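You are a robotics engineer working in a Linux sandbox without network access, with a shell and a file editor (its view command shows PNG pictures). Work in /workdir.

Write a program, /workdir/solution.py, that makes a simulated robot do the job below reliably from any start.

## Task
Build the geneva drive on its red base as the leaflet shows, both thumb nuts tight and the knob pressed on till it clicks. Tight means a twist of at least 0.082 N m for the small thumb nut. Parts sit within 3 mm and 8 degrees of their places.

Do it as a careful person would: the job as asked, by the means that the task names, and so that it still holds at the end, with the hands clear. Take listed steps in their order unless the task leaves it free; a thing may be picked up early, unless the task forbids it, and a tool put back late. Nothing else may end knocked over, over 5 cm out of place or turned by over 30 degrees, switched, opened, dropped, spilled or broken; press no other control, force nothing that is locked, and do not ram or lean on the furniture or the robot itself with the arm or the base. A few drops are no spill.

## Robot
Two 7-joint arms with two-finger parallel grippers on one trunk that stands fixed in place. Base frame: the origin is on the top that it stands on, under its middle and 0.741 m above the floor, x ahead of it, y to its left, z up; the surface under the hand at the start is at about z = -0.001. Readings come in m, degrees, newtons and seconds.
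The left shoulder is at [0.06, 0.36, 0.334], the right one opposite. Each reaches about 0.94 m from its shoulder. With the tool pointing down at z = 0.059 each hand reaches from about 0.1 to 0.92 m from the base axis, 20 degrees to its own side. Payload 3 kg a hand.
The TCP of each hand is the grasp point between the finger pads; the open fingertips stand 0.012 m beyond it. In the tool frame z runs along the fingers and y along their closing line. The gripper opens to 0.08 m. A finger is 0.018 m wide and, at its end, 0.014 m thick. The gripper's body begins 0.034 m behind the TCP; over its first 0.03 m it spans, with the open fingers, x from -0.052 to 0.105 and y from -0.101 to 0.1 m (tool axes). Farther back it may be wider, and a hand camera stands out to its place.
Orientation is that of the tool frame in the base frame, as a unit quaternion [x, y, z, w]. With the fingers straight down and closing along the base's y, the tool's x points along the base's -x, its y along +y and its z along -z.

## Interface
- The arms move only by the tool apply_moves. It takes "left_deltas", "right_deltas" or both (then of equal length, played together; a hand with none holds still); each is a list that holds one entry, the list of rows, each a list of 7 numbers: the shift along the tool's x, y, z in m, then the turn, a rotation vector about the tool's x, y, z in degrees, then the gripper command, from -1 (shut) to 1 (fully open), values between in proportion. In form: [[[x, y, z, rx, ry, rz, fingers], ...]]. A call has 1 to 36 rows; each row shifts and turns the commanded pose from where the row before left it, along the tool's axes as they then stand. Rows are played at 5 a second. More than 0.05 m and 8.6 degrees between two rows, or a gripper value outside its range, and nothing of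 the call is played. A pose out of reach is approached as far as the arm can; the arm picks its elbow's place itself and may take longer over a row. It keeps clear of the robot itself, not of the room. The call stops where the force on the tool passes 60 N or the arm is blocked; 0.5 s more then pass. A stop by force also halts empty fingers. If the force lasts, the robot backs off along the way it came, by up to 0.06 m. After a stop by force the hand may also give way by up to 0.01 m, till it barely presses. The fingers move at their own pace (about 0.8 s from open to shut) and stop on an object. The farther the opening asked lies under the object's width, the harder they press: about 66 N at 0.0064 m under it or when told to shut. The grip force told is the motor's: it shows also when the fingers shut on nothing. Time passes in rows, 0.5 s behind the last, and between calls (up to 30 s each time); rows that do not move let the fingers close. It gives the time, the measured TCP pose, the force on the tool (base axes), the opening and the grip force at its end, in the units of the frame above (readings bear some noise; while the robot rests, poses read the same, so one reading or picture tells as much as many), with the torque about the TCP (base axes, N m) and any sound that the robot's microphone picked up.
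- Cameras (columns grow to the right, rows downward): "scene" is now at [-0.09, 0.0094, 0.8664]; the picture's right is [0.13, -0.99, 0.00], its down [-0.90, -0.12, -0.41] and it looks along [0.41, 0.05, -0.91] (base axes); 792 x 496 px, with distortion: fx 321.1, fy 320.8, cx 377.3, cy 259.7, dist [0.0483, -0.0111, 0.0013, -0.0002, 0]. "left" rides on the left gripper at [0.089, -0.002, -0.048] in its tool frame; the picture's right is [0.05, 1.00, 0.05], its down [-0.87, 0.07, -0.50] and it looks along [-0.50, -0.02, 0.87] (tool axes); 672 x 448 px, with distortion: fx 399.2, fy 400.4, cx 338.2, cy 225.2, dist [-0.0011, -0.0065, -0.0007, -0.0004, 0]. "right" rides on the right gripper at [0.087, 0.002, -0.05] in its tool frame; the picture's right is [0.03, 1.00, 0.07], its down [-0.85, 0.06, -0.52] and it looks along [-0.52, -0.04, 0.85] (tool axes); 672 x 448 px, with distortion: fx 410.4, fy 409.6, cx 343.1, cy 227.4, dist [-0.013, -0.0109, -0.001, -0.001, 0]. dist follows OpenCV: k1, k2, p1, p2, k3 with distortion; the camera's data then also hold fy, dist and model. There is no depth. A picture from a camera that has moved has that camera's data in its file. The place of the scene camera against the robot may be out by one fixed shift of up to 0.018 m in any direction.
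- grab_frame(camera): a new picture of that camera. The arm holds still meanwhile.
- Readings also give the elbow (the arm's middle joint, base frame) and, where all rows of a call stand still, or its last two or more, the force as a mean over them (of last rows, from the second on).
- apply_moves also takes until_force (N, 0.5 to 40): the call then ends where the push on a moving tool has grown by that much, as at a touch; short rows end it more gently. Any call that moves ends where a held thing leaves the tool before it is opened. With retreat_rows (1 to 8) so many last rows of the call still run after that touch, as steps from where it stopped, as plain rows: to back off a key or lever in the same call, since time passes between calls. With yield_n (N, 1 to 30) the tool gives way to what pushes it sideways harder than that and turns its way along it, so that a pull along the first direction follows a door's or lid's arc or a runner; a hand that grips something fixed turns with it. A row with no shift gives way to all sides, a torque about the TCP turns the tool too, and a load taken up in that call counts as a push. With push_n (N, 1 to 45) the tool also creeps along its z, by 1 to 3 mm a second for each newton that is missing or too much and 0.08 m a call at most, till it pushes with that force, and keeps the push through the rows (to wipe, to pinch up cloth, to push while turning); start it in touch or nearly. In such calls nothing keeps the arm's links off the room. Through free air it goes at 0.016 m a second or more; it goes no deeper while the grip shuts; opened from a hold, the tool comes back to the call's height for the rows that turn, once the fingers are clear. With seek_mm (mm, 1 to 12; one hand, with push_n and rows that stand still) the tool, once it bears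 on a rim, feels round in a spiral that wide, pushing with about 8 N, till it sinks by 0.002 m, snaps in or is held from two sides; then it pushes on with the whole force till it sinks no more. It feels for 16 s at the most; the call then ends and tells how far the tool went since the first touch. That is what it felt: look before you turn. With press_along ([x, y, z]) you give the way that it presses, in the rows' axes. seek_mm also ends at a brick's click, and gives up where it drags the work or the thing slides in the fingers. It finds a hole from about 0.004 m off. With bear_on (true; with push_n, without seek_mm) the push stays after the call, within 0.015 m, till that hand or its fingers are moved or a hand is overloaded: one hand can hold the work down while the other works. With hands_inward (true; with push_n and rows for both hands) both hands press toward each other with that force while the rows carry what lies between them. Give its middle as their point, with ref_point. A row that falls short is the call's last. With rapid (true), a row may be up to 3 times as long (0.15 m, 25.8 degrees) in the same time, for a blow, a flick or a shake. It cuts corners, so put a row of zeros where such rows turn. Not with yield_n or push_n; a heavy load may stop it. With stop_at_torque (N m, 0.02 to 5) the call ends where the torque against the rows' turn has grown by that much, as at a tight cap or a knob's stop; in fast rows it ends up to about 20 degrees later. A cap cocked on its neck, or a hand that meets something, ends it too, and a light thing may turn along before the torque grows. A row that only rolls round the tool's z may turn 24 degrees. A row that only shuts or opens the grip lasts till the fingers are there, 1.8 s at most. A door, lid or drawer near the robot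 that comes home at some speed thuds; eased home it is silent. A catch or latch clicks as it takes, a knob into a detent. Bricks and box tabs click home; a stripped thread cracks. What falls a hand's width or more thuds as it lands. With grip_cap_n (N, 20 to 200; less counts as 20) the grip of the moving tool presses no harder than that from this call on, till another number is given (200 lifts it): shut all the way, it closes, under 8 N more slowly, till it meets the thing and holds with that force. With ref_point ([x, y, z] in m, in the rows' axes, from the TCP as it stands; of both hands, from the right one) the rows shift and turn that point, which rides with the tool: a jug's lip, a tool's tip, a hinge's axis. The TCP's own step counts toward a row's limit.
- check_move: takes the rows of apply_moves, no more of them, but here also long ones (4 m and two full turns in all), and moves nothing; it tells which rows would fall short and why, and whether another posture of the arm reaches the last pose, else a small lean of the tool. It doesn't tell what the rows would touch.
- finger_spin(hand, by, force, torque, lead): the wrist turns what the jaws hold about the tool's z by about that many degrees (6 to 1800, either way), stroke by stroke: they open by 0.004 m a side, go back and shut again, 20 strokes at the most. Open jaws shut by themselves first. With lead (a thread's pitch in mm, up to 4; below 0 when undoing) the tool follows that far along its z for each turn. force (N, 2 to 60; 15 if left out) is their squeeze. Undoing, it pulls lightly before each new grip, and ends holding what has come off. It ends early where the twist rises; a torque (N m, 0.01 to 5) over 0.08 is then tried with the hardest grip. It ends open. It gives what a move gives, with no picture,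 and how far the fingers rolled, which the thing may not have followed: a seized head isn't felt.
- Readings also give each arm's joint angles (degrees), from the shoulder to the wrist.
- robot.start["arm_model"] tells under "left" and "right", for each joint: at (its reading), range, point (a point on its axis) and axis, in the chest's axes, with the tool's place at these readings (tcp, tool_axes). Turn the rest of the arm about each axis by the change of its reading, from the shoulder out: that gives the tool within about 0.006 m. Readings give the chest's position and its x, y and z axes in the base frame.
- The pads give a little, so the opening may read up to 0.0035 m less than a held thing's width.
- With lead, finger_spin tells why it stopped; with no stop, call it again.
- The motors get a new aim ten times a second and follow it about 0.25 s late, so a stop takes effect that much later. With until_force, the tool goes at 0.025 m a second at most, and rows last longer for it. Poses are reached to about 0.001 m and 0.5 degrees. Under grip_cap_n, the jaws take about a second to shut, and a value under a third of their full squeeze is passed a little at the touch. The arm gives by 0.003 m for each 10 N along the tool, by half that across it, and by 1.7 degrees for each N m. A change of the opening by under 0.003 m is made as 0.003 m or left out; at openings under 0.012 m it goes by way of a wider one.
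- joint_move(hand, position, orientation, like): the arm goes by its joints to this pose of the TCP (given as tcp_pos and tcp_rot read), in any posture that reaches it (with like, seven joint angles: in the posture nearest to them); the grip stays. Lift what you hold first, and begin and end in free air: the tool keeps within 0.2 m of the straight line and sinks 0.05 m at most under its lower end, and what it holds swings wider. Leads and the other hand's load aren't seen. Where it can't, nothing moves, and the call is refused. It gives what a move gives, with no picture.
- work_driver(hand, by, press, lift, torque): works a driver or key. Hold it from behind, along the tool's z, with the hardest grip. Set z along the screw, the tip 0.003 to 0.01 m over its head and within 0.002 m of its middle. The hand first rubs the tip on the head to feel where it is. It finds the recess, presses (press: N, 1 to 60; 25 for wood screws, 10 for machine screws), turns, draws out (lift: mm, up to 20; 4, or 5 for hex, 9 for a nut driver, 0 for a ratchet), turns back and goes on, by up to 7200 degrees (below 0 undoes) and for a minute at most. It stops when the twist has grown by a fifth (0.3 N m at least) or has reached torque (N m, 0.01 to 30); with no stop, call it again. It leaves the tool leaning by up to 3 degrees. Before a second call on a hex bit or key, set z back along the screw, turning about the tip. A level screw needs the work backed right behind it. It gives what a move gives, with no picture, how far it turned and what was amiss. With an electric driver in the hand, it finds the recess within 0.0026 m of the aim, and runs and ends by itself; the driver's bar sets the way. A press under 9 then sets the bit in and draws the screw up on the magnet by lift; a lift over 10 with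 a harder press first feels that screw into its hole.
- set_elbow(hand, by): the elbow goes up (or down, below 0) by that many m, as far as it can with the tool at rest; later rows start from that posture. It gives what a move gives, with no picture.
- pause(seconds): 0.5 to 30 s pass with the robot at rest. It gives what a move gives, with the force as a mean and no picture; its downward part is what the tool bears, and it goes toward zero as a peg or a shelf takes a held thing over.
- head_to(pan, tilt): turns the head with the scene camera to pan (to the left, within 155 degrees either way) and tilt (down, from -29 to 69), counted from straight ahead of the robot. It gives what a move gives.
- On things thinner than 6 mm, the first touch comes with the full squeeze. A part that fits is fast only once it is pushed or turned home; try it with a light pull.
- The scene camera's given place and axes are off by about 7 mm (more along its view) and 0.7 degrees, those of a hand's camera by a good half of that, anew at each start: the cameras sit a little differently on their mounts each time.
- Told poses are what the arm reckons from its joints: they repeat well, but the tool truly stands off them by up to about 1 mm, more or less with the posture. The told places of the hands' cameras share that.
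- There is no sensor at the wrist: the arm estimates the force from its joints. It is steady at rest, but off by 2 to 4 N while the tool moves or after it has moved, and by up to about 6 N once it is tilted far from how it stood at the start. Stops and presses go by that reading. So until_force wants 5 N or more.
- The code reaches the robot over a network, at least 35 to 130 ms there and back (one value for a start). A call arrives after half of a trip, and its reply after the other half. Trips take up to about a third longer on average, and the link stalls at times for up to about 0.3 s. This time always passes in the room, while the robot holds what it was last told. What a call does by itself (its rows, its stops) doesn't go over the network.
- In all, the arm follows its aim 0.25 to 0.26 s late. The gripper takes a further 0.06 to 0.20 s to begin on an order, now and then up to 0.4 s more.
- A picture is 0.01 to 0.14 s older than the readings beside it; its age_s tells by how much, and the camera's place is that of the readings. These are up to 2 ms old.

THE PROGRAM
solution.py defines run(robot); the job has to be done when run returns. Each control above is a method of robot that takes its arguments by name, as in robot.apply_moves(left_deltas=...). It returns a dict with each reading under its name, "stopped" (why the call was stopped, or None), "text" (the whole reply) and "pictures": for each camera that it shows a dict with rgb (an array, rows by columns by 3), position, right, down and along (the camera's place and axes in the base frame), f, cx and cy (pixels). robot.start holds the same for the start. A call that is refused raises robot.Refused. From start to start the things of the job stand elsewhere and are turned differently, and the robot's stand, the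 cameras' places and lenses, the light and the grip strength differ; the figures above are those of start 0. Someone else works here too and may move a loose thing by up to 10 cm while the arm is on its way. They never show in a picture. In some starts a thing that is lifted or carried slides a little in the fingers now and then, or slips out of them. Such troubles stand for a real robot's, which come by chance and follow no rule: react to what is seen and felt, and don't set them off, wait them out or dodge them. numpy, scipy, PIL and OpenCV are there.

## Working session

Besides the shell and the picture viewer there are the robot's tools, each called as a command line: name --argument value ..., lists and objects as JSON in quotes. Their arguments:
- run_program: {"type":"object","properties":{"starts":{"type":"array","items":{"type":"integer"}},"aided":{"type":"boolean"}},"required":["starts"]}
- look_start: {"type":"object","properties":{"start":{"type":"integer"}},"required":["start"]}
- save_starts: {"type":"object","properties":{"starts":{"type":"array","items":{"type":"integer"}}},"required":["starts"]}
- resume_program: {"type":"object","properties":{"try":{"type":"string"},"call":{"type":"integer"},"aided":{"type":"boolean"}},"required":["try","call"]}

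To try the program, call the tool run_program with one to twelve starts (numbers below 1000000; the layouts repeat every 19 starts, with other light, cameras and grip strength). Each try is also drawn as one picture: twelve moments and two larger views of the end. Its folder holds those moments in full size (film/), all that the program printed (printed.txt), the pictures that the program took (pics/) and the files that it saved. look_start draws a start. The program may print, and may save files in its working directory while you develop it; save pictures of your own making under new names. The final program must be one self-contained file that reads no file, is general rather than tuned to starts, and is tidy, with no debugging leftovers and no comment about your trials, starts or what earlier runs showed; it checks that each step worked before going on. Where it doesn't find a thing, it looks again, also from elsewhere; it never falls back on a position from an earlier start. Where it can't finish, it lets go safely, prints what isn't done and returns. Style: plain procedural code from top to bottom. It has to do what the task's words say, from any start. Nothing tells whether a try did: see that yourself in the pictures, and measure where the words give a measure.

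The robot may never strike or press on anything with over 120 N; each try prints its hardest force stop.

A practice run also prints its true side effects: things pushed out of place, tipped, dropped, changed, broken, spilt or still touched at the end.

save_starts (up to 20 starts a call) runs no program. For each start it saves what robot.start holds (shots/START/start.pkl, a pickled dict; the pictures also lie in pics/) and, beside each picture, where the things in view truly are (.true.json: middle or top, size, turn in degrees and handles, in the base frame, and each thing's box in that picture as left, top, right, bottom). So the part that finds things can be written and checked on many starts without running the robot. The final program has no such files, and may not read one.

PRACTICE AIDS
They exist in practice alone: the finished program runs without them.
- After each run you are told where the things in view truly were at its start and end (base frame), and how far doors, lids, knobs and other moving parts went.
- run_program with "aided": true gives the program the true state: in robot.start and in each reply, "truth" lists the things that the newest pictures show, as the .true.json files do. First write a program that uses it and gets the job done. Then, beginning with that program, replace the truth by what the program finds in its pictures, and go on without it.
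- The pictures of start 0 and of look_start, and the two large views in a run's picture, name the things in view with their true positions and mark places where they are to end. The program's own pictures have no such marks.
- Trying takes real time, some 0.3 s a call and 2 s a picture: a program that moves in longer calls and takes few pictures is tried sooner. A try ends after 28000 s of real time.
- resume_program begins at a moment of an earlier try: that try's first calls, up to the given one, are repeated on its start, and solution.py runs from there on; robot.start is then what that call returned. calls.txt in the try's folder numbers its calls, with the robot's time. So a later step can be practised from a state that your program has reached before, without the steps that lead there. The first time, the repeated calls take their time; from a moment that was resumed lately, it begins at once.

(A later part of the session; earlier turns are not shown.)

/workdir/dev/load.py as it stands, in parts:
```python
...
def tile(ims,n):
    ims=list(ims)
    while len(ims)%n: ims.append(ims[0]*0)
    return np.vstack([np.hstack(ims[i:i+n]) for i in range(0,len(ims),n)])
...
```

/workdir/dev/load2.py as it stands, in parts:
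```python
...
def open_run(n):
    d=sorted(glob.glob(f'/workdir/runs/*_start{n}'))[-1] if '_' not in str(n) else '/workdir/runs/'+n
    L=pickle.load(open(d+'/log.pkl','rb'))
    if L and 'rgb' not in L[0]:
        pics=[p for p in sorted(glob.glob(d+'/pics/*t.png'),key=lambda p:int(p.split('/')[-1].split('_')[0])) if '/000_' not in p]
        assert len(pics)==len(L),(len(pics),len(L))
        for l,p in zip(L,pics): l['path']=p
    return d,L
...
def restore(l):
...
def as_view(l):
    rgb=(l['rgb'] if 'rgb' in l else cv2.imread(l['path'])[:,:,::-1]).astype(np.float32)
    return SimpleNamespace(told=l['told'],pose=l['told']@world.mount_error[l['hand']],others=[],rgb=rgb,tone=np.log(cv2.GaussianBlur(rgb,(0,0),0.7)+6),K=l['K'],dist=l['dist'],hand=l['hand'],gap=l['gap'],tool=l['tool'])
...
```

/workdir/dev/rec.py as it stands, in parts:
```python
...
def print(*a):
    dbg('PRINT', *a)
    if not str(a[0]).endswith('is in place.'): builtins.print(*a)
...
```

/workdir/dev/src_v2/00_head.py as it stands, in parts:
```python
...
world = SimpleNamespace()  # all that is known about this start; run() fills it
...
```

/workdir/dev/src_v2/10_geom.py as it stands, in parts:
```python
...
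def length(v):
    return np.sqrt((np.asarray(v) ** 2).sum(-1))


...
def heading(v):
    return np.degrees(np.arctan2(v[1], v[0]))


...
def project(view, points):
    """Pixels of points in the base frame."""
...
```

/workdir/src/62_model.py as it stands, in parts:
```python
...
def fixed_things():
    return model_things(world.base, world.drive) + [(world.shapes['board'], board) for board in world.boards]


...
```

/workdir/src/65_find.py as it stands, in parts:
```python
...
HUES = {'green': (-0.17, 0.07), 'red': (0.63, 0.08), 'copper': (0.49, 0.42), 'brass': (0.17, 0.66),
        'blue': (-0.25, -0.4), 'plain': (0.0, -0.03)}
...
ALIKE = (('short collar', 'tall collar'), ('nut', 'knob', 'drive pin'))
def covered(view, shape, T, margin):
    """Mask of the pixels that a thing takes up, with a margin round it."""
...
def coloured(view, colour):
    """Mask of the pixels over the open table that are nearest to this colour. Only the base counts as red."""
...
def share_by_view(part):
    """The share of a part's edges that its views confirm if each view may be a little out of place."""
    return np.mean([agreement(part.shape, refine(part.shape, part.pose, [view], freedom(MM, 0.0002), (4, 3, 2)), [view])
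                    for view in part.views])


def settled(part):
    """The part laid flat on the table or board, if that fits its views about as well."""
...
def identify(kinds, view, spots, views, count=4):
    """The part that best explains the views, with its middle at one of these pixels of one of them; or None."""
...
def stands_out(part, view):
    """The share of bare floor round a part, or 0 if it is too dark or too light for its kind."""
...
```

```bash
cd /workdir && cat dev/load.py; cat > dev/t23.py <<'P'
exec(open('/workdir/dev/load2.py').read())
import sys
ims=[]
for n in sys.argv[1:]:
    d,L=open_run(n)
    for l in L[:11]:
        print(l['tag'],l['hand'],l['world']['base'][:3,3].round(3),round(heading(l['world']['base'][:,0])))
        ims.append(cv2.imread(l['path']))
    ims.append(cv2.resize(cv2.imread(sorted(glob.glob(d+'/pics/*scene.png'))[1]),(672,448)))
rows=[np.hstack(ims[i:i+4]) for i in range(0,12,4)]
cv2.imwrite('dev/a.png',cv2.resize(np.vstack(rows),None,fx=0.7,fy=0.7))
P
python3 dev/t23.py 022_start92
```

```text
import glob,pickle,json,sys,time
for _f in sorted(glob.glob('/workdir/src/[0-8]*.py')):
    exec(compile(open(_f).read(),_f,'exec'))
np.set_printoptions(precision=3,suppress=True,linewidth=200)
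def tile(ims,n):
    ims=list(ims)
    while len(ims)%n: ims.append(ims[0]*0)
    return np.vstack([np.hstack(ims[i:i+n]) for i in range(0,len(ims),n)])
def log_view(l):
    v=make_view(l['pic']); v.hand=l['hand']; v.tag=l['tag']; v.truth=l.get('truth')
    if l['hand']!='scene':
        if 'tool' in l: v.tool=l['tool']; v.gap=l['gap']; v.pose=l['pose']
        else:
            r=l['r'];h=l['hand']; v.tool=pose(r[h+'_tcp_pos'],Rotation.from_quat(r[h+'_tcp_rot']).as_matrix()); v.gap=r[h+'_finger_gap']
    return v
def draw(view,items,centre=None,half=100,size=400,gain=1.3):
    c=np.array(view.rgb.shape[1::-1])/2 if centre is None else project(view,np.asarray(centre))
    k=size/(2*half); M=np.array([[k,0,size/2-k*c[0]],[0,k,size/2-k*c[1]]])
    im=cv2.warpAffine(np.clip(view.rgb[:,:,::-1]*gain,0,255).astype(np.uint8),M,(size,size),flags=cv2.INTER_CUBIC)
    for shape,T in items:
        f=matches(shape,T,view,2)
        px=project(view,carried(T,f.points))@M[:,:2].T+M[:,2]
        for p,g in zip(px,f.clear*np.exp(-(f.offsets/1.3)**2)):
            cv2.circle(im,tuple(np.int32(p*16)),14,(0,255,0) if g>0.4 else (0,0,255),-1,cv2.LINE_AA,4)
    return im
def load_run(d):
    vars(world).update(pickle.load(open(d+('/world2.pkl' if glob.glob(d+'/world2.pkl') else '/world.pkl'),'rb')))
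    world.shapes=make_shapes(world.scale); world.built=[]; world.loose=[]
    return pickle.load(open(d+'/log.pkl','rb'))
DATA=[d for d in sorted(glob.glob('/workdir/runs/01[23]_start*')) if not d.endswith('56')]
KIND={'blue crank':'crank','small thumb nut':'nut','crank knob':'knob','model base':'base'}
measure_base/find_base/view_of left [0.301 0.036 0.   ] 158
measure_base/base_views/view_of left [0.29  0.026 0.001] 158
measure_base/base_views/view_of left [0.29  0.026 0.001] 158
measure_base/base_views/view_of left [0.29  0.026 0.001] 158
measure_base/base_views/view_of left [0.29  0.026 0.001] 158
measure_base/find_base/view_of right [0.29  0.026 0.001] 158
measure_base/find_base/view_of right [0.29  0.026 0.001] 158
measure_base/base_views/view_of right [0.298 0.01  0.03 ] 158
measure_base/base_views/view_of right [0.298 0.01  0.03 ] 158
measure_base/base_views/view_of right [0.298 0.01  0.03 ] 158
measure_base/base_views/view_of right [0.298 0.01  0.03 ] 158
```

View /workdir/dev/a.png

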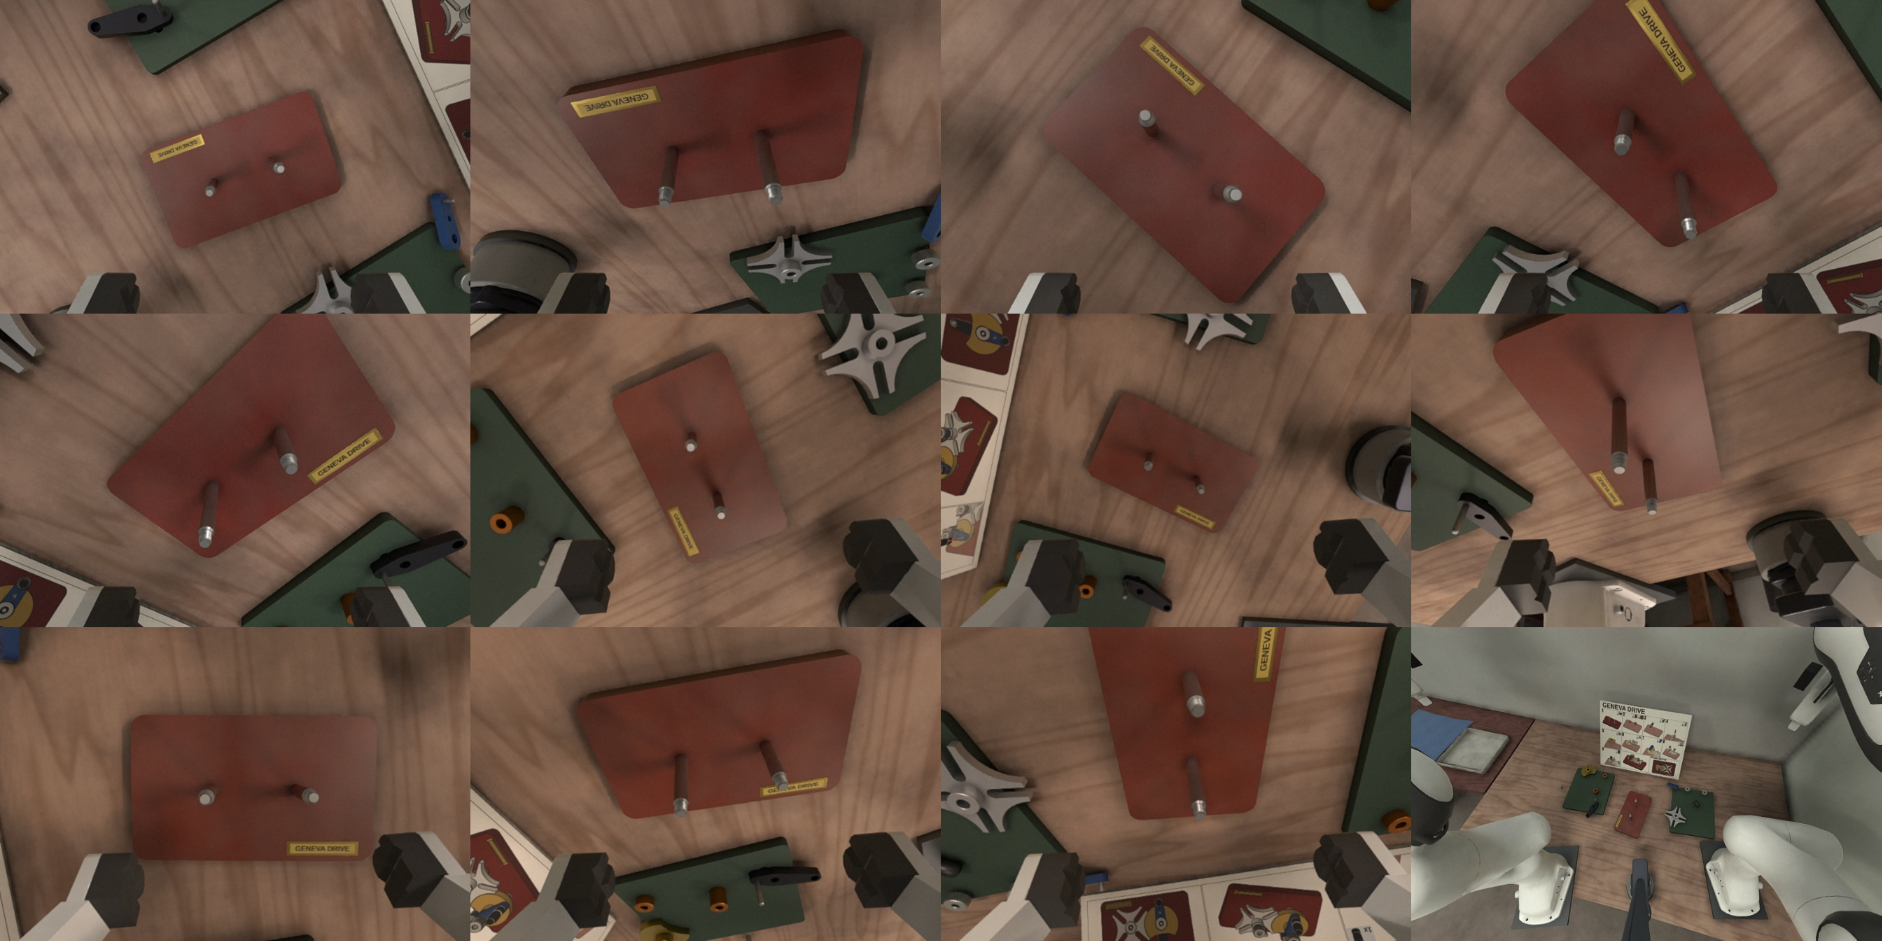

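```bash
cd /workdir && python3 dev/t23.py 022_start93
```

```text
measure_base/find_base/view_of left [0.331 0.036 0.   ] 174
measure_base/base_views/view_of left [ 0.348  0.021 -0.001] 174
measure_base/base_views/view_of left [ 0.348  0.021 -0.001] 174
measure_base/base_views/view_of left [ 0.348  0.021 -0.001] 174
measure_base/base_views/view_of left [ 0.348  0.021 -0.001] 174
measure_base/find_base/view_of right [ 0.348  0.021 -0.001] 174
measure_base/base_views/view_of right [0.365 0.013 0.031] 174
measure_base/base_views/view_of right [0.365 0.013 0.031] 174
measure_base/base_views/view_of right [0.365 0.013 0.031] 174
measure_base/base_views/view_of right [0.365 0.013 0.031] 174
measure_base/find_base/view_of left [0.33  0.037 0.   ] 175
```

View /workdir/dev/a.png

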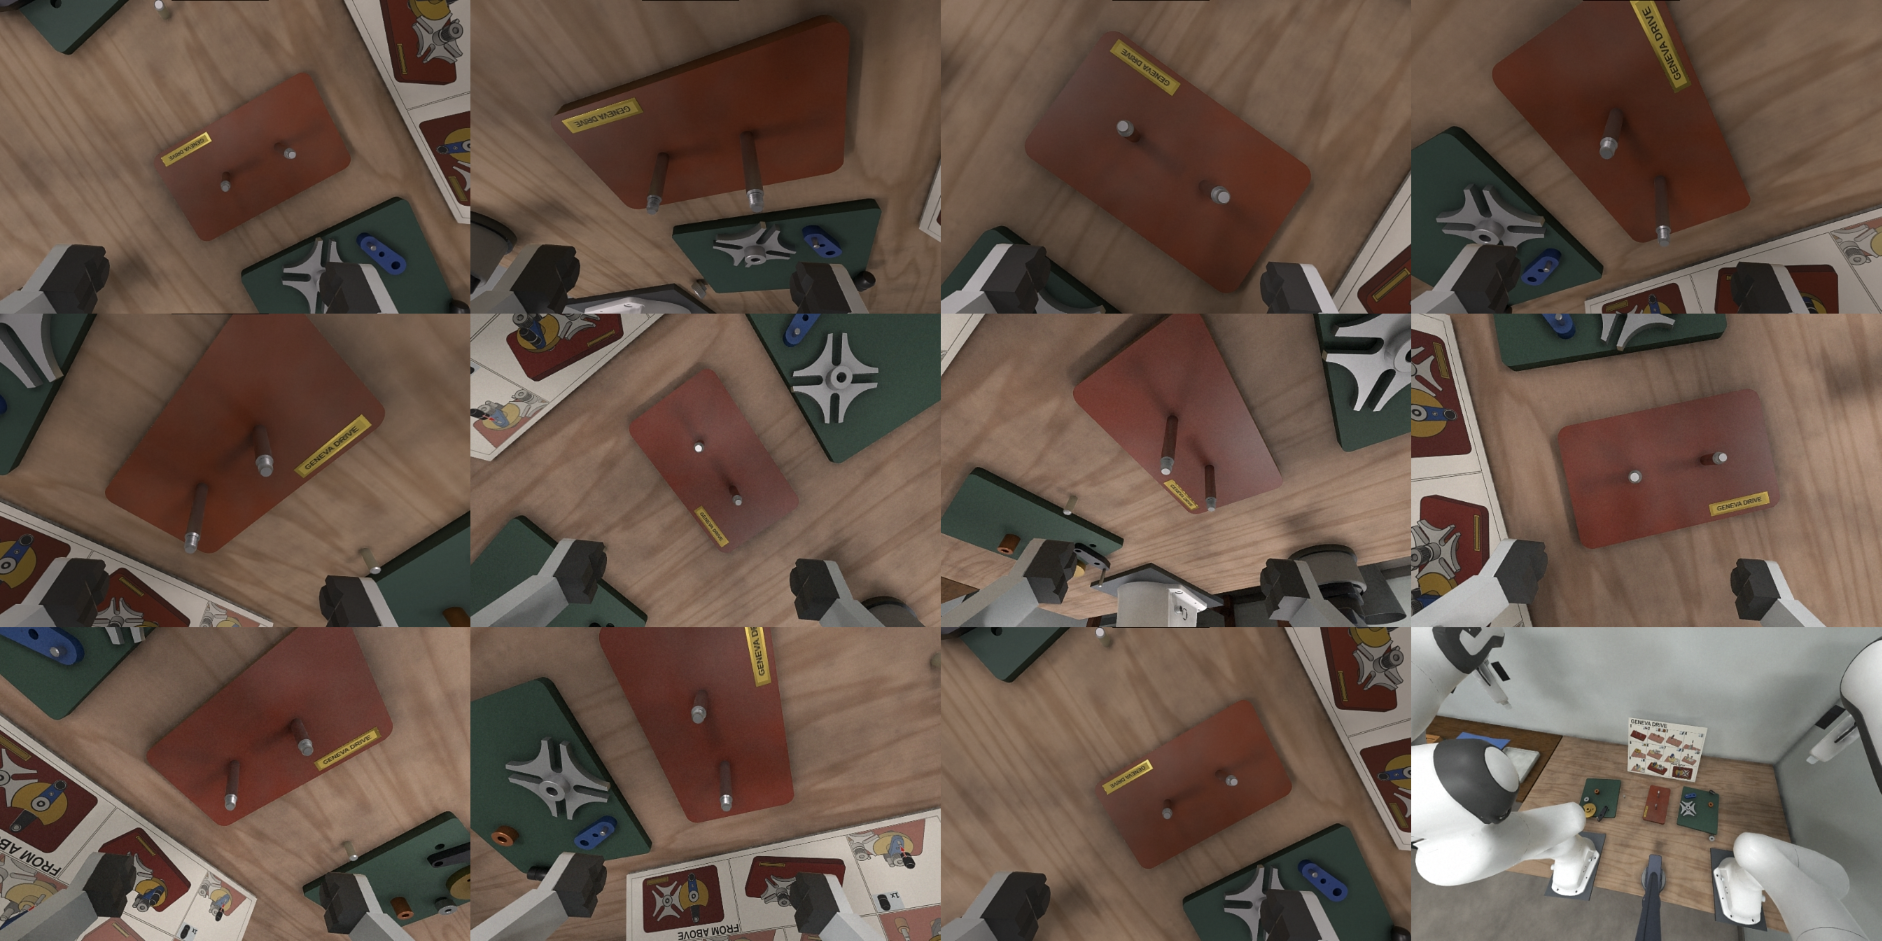

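```bash
cd /workdir && cat > dev/t24.py <<'P'
exec(open('/workdir/dev/load2.py').read())
d,L=open_run(sys.argv[1]); ims=[]
pal=np.array([(0,160,0),(0,0,200),(0,120,255),(0,220,220),(255,80,0),(255,255,255),(120,150,190),(0,0,0)],np.uint8)
for i in map(int,sys.argv[2:]):
    v=restore(L[i]); coloured(v,'green'); print(i,L[i]['tag'],v.hand)
    ims+=[np.uint8(v.rgb[:,:,::-1]),pal[v.colours]]
print(world.wood,world.grey)
cv2.imwrite('dev/a.png',cv2.resize(tile(ims,4),None,fx=0.7,fy=0.7))
P
python3 dev/t24.py 022_start90 14 15 16 17 30 31
```

```text
14 get_bearings/survey/view_of right
15 get_bearings/survey/view_of right
16 get_bearings/survey/view_of right
17 get_bearings/survey/view_of left
30 locate/close_look/view_of left
31 locate/close_look/view_of right
[0.168 0.077] {'left': array([-0.009,  0.045], dtype=float32), 'right': array([0.042, 0.09 ], dtype=float32)}
```

View /workdir/dev/a.png

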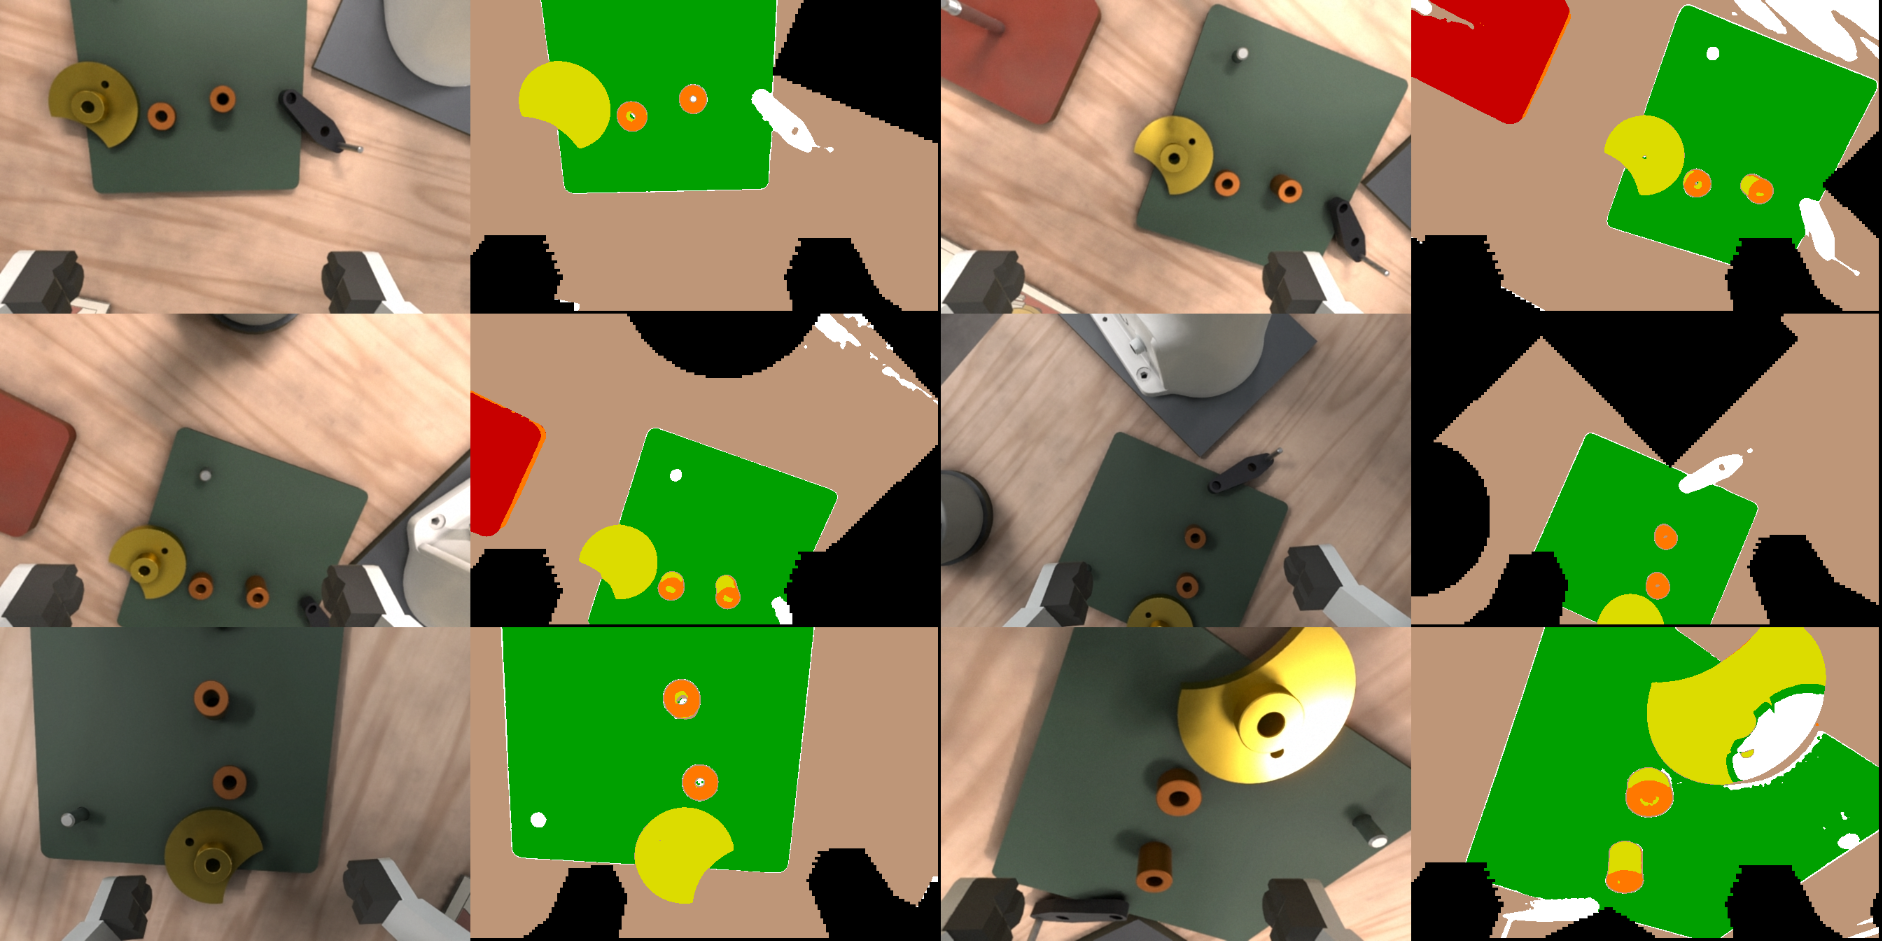

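```bash
cd /workdir && cat > dev/t25.py <<'P'
# brightness of true parts in close looks
exec(open('/workdir/dev/load2.py').read())
import collections
R=collections.defaultdict(list)
for d in sorted(glob.glob('/workdir/runs/015_*')+glob.glob('/workdir/runs/022_*')):
    try: d,L=open_run(d.split('/')[-1])
    except Exception as e: continue
    idx=[i for i,l in enumerate(L) if 'close_look' in l['tag']]
    n=0
    for i in idx:
        if i+1 not in idx or (i-1 in idx and i-2 not in idx): continue
        n+=1
        if n>12: break
        top=restore(L[i]); side=as_view(L[i+1]); top.others=side.others=fixed_things()
        c=np.array([top.K[0,2],top.K[1,2]])
        if not world.loose: continue
        part=min(world.loose,key=lambda p:length(project(top,p.middle)-c))
        if length(project(top,part.middle)-c)>8: continue
        spots = (project(top, part.middle) + np.mgrid[-20:21:2, -20:21:2].T.reshape(-1, 2)).astype(int)
        seen = identify(next((kinds for kinds in ALIKE if part.kind in kinds), [part.kind]), top, spots, [top, side], 6)
        if not seen: print(d[-7:],i,part.kind,None); continue
        seen=settled(seen)
        o=[]
        for view in (top,side):
            body = covered(view, seen.shape, seen.pose, 0.001); green=coloured(view,'green'); wood=view.colours==len(HUES)
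            light = view.tone[body, 1] - np.median((view.tone[..., 1] - 0.45 * wood)[wood | green])
            o+=[np.median(light),np.percentile(light,95),stands_out(seen,view)]
        R[seen.kind].append((d[-2:],i,share_by_view(seen),seen.weight,*o))
for k,r in R.items():
    print(k)
    for x in r: print('   ',x[0],x[1],np.round(x[2:],2))
P
python3 dev/t25.py
```

```text
start87 23 tall collar None
short collar
    76 18 [  0.76 355.48  -0.11   0.19   0.95  -0.07   0.31   0.96]
    76 25 [  0.75 333.76  -0.14   0.16   0.98  -0.12   0.5    1.  ]
    77 19 [  0.79 406.03  -0.12  -0.04   0.98  -0.2   -0.07   1.  ]
    78 18 [  0.76 342.28  -0.1    0.33   0.99  -0.47  -0.26   0.  ]
    79 18 [  0.76 317.25   0.08   0.28   0.98  -0.39  -0.02   0.97]
    81 18 [  0.76 419.13   0.02   0.23   0.97  -0.11   0.13   1.  ]
    81 25 [  0.77 416.7    0.06   0.16   0.98  -0.02   0.27   1.  ]
    82 18 [  0.81 228.21   0.3    0.59   0.98  -0.12   0.23   1.  ]
    83 18 [  0.67 168.92  -0.13   0.26   1.    -0.34   0.3    1.  ]
    83 22 [  0.72 281.78   0.31   0.62   0.98  -0.24  -0.05   1.  ]
    84 18 [  0.8  177.64  -0.13   0.13   0.98  -0.18   0.06   1.  ]
    84 25 [  0.79 294.74  -0.     0.35   0.98  -0.19  -0.03   1.  ]
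    85 18 [  0.77 392.63  -0.05   0.27   1.    -0.26   0.07   1.  ]
    86 18 [  0.79 327.75  -0.01   0.36   0.99  -0.24   0.06   1.  ]
    87 18 [  0.79 263.41   0.12   0.31   0.99  -0.08   0.21   1.  ]
    88 18 [  0.69 360.7    0.33   0.61   0.99  -0.24   0.05   1.  ]
    89 22 [  0.75 194.71   0.05   0.33   0.99  -0.38  -0.09   1.  ]
    90 30 [  0.79 362.12  -0.27  -0.14   0.    -0.18   0.1    0.92]
    90 36 [  0.75 381.63  -0.27  -0.19   0.    -0.22   0.14   0.9 ]
    90 58 [ 0.32 19.66  0.08  0.57  0.87  0.21  0.78  0.94]
    90 60 [  0.78 354.45  -0.27  -0.13   0.    -0.17   0.09   0.91]
    90 66 [  0.76 390.45  -0.27  -0.19   0.    -0.22   0.15   0.9 ]
    90 72 [ 0.52 61.58  0.27  0.54  0.87  0.14  0.71  0.94]
    90 74 [  0.79 374.98  -0.27  -0.14   0.    -0.18   0.09   0.91]
    90 80 [  0.75 386.43  -0.26  -0.18   0.    -0.22   0.14   0.9 ]
    90 86 [ 0.51 61.36  0.33  0.63  0.87  0.11  0.69  0.94]
    90 88 [  0.79 383.97  -0.27  -0.13   0.    -0.18   0.09   0.91]
    90 94 [  0.76 393.3   -0.26  -0.18   0.    -0.22   0.14   0.9 ]
    90 100 [ 0.49 50.67  0.35  0.57  0.81  0.19  0.7   0.91]
tall collar
    76 30 [  0.8  291.51   0.01   0.41   0.99  -0.45  -0.1    1.  ]
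    77 24 [  0.78 391.01  -0.11  -0.01   0.96  -0.4    0.07   1.  ]
    78 23 [  0.8  265.71  -0.09   0.25   0.96  -0.41  -0.07   1.  ]
    79 23 [  0.72 297.02  -0.19  -0.03   0.99  -0.38   0.23   1.  ]
    81 30 [  0.71 355.22  -0.07   0.21   0.99  -0.12   0.45   1.  ]
    82 23 [  0.84 311.66  -0.11   0.3    0.98  -0.3    0.42   0.93]
    83 27 [  0.74 324.74  -0.2    0.23   1.    -0.27   0.94   1.  ]
    83 86 [  0.74 314.05   0.12   0.38   1.    -0.49   0.17   1.  ]
    84 30 [  0.81 275.85   0.04   0.36   0.99  -0.     0.54   1.  ]
    85 23 [  0.77 342.83  -0.13   0.05   0.98  -0.25   0.12   1.  ]
    86 23 [  0.72 269.65  -0.04   0.34   0.98  -0.25  -0.04   1.  ]
    87 29 [  0.79 341.95  -0.17  -0.03   0.98  -0.33   0.08   1.  ]
    88 23 [  0.64 334.16   0.25   0.72   0.99  -0.2    0.45   0.83]
    89 27 [  0.78 248.68  -0.18   0.05   0.97  -0.41  -0.11   0.  ]
drive arm
    76 35 [  0.62 667.67  -0.66  -0.24   0.98  -0.61   0.38   0.99]
    77 29 [  0.71 773.47  -0.33  -0.09   0.99  -0.54  -0.03   0.99]
    78 28 [  0.66 629.24  -0.48  -0.17   0.99  -0.45  -0.08   1.  ]
    79 28 [  0.63 677.7   -0.75  -0.05   0.99  -0.65  -0.05   1.  ]
    81 35 [  0.62 525.66  -0.26  -0.05   0.98  -0.24   0.2    0.97]
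    82 28 [  0.6  496.72  -0.04   0.15   0.99  -0.32   0.02   0.99]
    83 91 [  0.67 759.34  -0.52  -0.11   1.    -0.55  -0.12   1.  ]
    84 35 [  0.72 649.99  -0.14   0.15   1.    -0.5    0.16   1.  ]
    84 39 [  0.69 591.27  -0.29  -0.09   1.    -0.51  -0.     1.  ]
    85 28 [  0.68 884.5   -0.7   -0.15   1.    -0.66  -0.     1.  ]
    86 28 [  0.68 638.22  -0.42   0.16   1.    -0.75   0.26   1.  ]
    86 32 [  0.7  802.26  -0.19   0.04   1.    -0.58   0.02   1.  ]
    87 34 [  0.61 544.84  -0.47  -0.07   1.    -0.53   0.36   1.  ]
    88 28 [  0.65 856.38  -0.8    0.05   0.99  -0.48   0.09   1.  ]
    89 32 [  0.68 683.88  -0.14   0.19   0.98  -0.54   0.24   1.  ]
drive pin
    76 40 [ 0.48 95.9   0.36  0.57  1.    0.23  0.46  1.  ]
    77 34 [  0.61 142.28   0.06   0.48   1.    -0.04   0.59   1.  ]
    78 33 [ 0.49 80.31  0.2   0.54  0.99  0.26  0.66  0.99]
    79 33 [ 0.4  69.33  0.4   1.05  1.    0.27  0.49  1.  ]
    81 40 [  0.55 148.69   0.14   0.67   1.     0.06   0.73   0.96]
    82 33 [ 0.47 81.78  0.13  0.4   1.    0.19  0.99  1.  ]
    83 96 [  0.49 117.04   0.28   0.95   1.     0.01   0.83   1.  ]
    84 44 [ 0.45 71.59  0.38  1.01  1.    0.21  1.3   1.  ]
    85 33 [  0.67 176.63   0.04   0.84   1.    -0.12   1.     1.  ]
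    86 37 [  0.56 133.83   0.36   0.74   1.     0.28   0.54   1.  ]
    87 39 [ 0.6  89.31  0.1   0.63  1.   -0.05  1.12  1.  ]
    88 33 [  0.66 205.89   0.05   0.93   1.    -0.17   0.69   1.  ]
    89 37 [ 0.45 86.71  0.29  1.05  1.    0.21  0.59  1.  ]
lock cam
    76 45 [  0.71 808.19   0.02   0.29   0.99   0.15   0.38   1.  ]
    77 39 [   0.77 1077.03    0.16    0.83    0.98    0.35    1.19    1.  ]
    77 46 [   0.77 1153.39    0.17    0.88    0.98    0.34    1.17    1.  ]
    78 38 [  0.75 942.87   0.29   0.83   0.99   0.27   0.42   1.  ]
    79 38 [  0.65 859.25  -0.17   0.08   1.     0.27   1.06   1.  ]
    81 45 [   0.74 1096.9     0.28    0.95    0.99    0.22    0.38    1.  ]
    82 39 [  0.72 818.92   0.59   1.15   0.94   0.06   0.31   1.  ]
    83 101 [  0.8  893.46  -0.09   0.31   0.99   0.22   0.34   1.  ]
    84 49 [  0.77 510.35   0.13   0.63   0.99   0.23   0.39   1.  ]
    85 38 [   0.76 1073.38    0.11    1.21    0.99    0.1     0.31    1.  ]
    86 42 [  0.73 811.96   0.82   1.27   0.99  -0.05   0.23   1.  ]
    87 44 [  0.74 948.27   0.12   0.73   0.99   0.25   0.59   0.99]
    88 38 [   0.78 1156.16   -0.09    0.46    0.99    0.18    0.34    0.96]
    89 42 [  0.77 963.3    0.86   1.16   0.98   0.25   1.18   0.98]
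star wheel
    76 50 [   0.78 2073.68    0.6     0.79    0.95    0.54    0.66    0.99]
    77 51 [   0.77 2248.72    0.81    1.19    0.99    0.47    1.02    0.99]
    78 43 [   0.75 1815.72    0.52    0.8     0.99    0.43    0.66    1.  ]
    78 50 [   0.76 1949.71    0.71    0.99    0.94    0.67    1.21    0.89]
    79 43 [   0.73 1812.4     0.73    0.92    0.99    0.35    0.87    1.  ]
    81 51 [   0.73 1666.25    0.66    0.96    0.96    0.54    1.25    0.86]
    82 44 [   0.8  2074.63    0.57    0.86    0.97    0.64    0.83    1.  ]
    83 106 [   0.77 1874.39    0.92    1.28    0.93    0.69    1.11    1.  ]
    84 54 [   0.8  1756.84    0.73    0.99    0.99    0.57    0.73    0.99]
    85 43 [   0.81 2307.12    0.61    1.11    0.99    0.66    0.75    1.  ]
    86 47 [   0.79 2188.96    0.78    1.15    0.99    0.68    1.07    1.  ]
    87 49 [   0.77 1876.11    0.73    0.99    0.99    0.42    0.92    1.  ]
    88 43 [   0.79 2575.86    0.76    1.04    0.99    0.32    0.96    1.  ]
    89 47 [   0.78 1671.86    1.      1.35    0.92    0.7     0.95    1.  ]
    89 54 [   0.83 2647.64    0.82    1.26    0.95    0.76    0.89    1.  ]
crank
    76 55 [  0.76 705.95  -0.17  -0.03   0.99  -0.19  -0.     0.99]
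    77 56 [  0.73 703.7    0.06   0.44   0.98  -0.16   0.11   0.99]
    78 55 [  0.76 682.52   0.16   0.37   0.99   0.32   0.75   1.  ]
    78 59 [  0.81 659.96   0.03   0.19   0.98  -0.04   0.06   1.  ]
    79 48 [  0.75 666.86   0.15   0.23   0.99   0.08   0.25   1.  ]
    81 56 [  0.74 770.35   0.24   0.42   0.99  -0.13   0.32   0.95]
    81 60 [  0.77 864.95   0.14   0.22   0.98   0.11   0.23   1.  ]
    82 49 [  0.75 636.74   0.1    0.21   0.98   0.11   0.45   0.98]
    82 53 [  0.79 689.35   0.23   0.53   1.     0.04   0.22   1.  ]
    83 111 [  0.78 583.73   0.09   0.4    0.99   0.03   0.15   1.  ]
    84 59 [  0.78 550.88   0.02   0.47   0.98  -0.03   0.09   1.  ]
    85 52 [  0.81 806.59  -0.15  -0.05   1.    -0.06   0.26   1.  ]
    86 52 [  0.77 698.55   0.25   0.47   1.    -0.09   0.45   1.  ]
    86 56 [  0.78 711.42  -0.12   0.09   0.99  -0.17   0.     1.  ]
    87 54 [  0.63 427.49  -0.16   0.03   1.    -0.18  -0.09   1.  ]
    88 48 [  0.79 776.16   0.09   0.44   0.98  -0.09   0.08   0.99]
    89 60 [  0.75 719.63   0.07   0.49   0.98   0.02   0.09   1.  ]
nut
    76 60 [  0.65 287.61   0.42   0.61   0.98   0.16   0.8    0.98]
    76 64 [  0.66 298.48   0.34   0.5    1.     0.13   0.72   1.  ]
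    76 69 [  0.58 240.01   0.44   0.77   1.     0.14   0.73   1.  ]
    76 74 [  0.55 213.2    0.3    0.46   0.98   0.5    1.35   0.9 ]
    77 61 [  0.48 190.05   0.77   1.11   1.     0.14   0.72   1.  ]
    77 66 [  0.52 202.67   0.99   1.25   1.     0.18   0.64   1.  ]
    78 64 [  0.7  256.62   0.35   0.66   0.99   0.12   0.43   1.  ]
    78 69 [  0.47 151.5    0.85   1.18   1.     0.05   1.2    1.  ]
    79 53 [  0.57 205.65   0.71   1.25   0.99   0.09   0.78   1.  ]
    79 58 [  0.63 237.86   0.29   0.49   1.     0.23   0.5    0.99]
    79 62 [  0.59 255.24   0.56   1.07   0.99   0.15   0.5    1.  ]
    81 65 [  0.62 272.83   0.22   0.5    0.99   0.3    0.61   1.  ]
    81 70 [  0.57 247.65   0.28   0.34   0.99   0.16   0.57   1.  ]
    82 58 [  0.66 242.19   0.26   0.62   1.     0.19   0.68   1.  ]
    82 62 [  0.69 245.8    0.26   0.34   0.99   0.28   0.68   1.  ]
    82 67 [  0.6  235.64   0.85   1.15   0.99   0.36   0.67   1.  ]
    83 116 [  0.61 229.73   0.95   1.36   0.99   0.19   0.88   1.  ]
    83 121 [  0.58 204.37   1.03   1.36   0.99   0.11   0.98   1.  ]
    84 64 [  0.64 219.11   0.72   1.14   0.99   0.2    0.84   0.98]
    84 69 [  0.66 182.95   0.48   0.67   0.99   0.15   0.45   1.  ]
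    84 73 [  0.67 258.28   0.51   0.72   0.99   0.12   0.6    1.  ]
    85 57 [  0.5  170.84   0.68   1.39   1.     0.41   1.02   1.  ]
    85 62 [  0.48 169.63   1.01   1.47   1.     0.47   1.13   1.  ]
    86 61 [  0.44 127.57   0.76   1.12   0.99   0.28   1.13   1.  ]
    86 66 [  0.53 186.69   0.99   1.14   0.99   0.33   0.51   1.  ]
    87 59 [  0.49 181.93   0.48   0.91   0.99  -0.     0.6    1.  ]
    87 63 [  0.69 249.38   0.35   0.46   0.99   0.13   0.51   1.  ]
    87 68 [  0.59 222.4    0.37   0.62   1.     0.08   0.28   1.  ]
    88 53 [  0.65 331.72   0.22   0.28   0.98   0.27   0.5    0.96]
    88 58 [  0.52 224.75   0.39   0.68   0.99   0.28   0.71   1.  ]
    89 65 [  0.53 211.15   0.77   1.01   0.96   0.07   0.47   0.97]
    89 70 [  0.65 277.28   0.2    0.63   0.99   0.35   0.58   1.  ]
knob
    77 71 [  0.46 136.51  -0.48  -0.05   1.    -0.61   0.04   1.  ]
    78 74 [  0.56 185.16  -0.46  -0.05   1.    -0.69   0.18   1.  ]
    79 67 [  0.5  144.44  -0.58  -0.04   1.    -0.53   0.17   1.  ]
    79 71 [ 0.45 99.4  -0.71 -0.19  1.   -0.8  -0.1   1.  ]
    81 75 [  0.51 152.54  -0.46   0.26   1.    -0.45   0.15   1.  ]
    82 72 [  0.53 174.47  -0.46   0.04   1.    -0.43  -0.04   1.  ]
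    83 126 [  0.62 179.87  -0.37   0.17   1.    -0.43   0.17   1.  ]
    85 67 [  0.57 185.17  -0.53   0.11   1.    -0.5    0.26   0.98]
    85 69 [  0.55 189.66  -0.51   0.11   1.    -0.52   0.25   0.97]
    85 70 [  0.57 183.77  -0.52   0.25   0.97  -0.51   0.1    1.  ]
    86 72 [  0.53 183.77  -0.53   0.11   1.    -0.62   0.08   1.  ]
    87 73 [  0.54 129.97  -0.62  -0.13   1.    -0.79  -0.04   1.  ]
    88 63 [  0.47 136.34  -0.54  -0.21   1.    -0.53   0.1    1.  ]
    89 75 [  0.56 225.79  -0.43  -0.04   1.    -0.42   0.1    1.  ]
```

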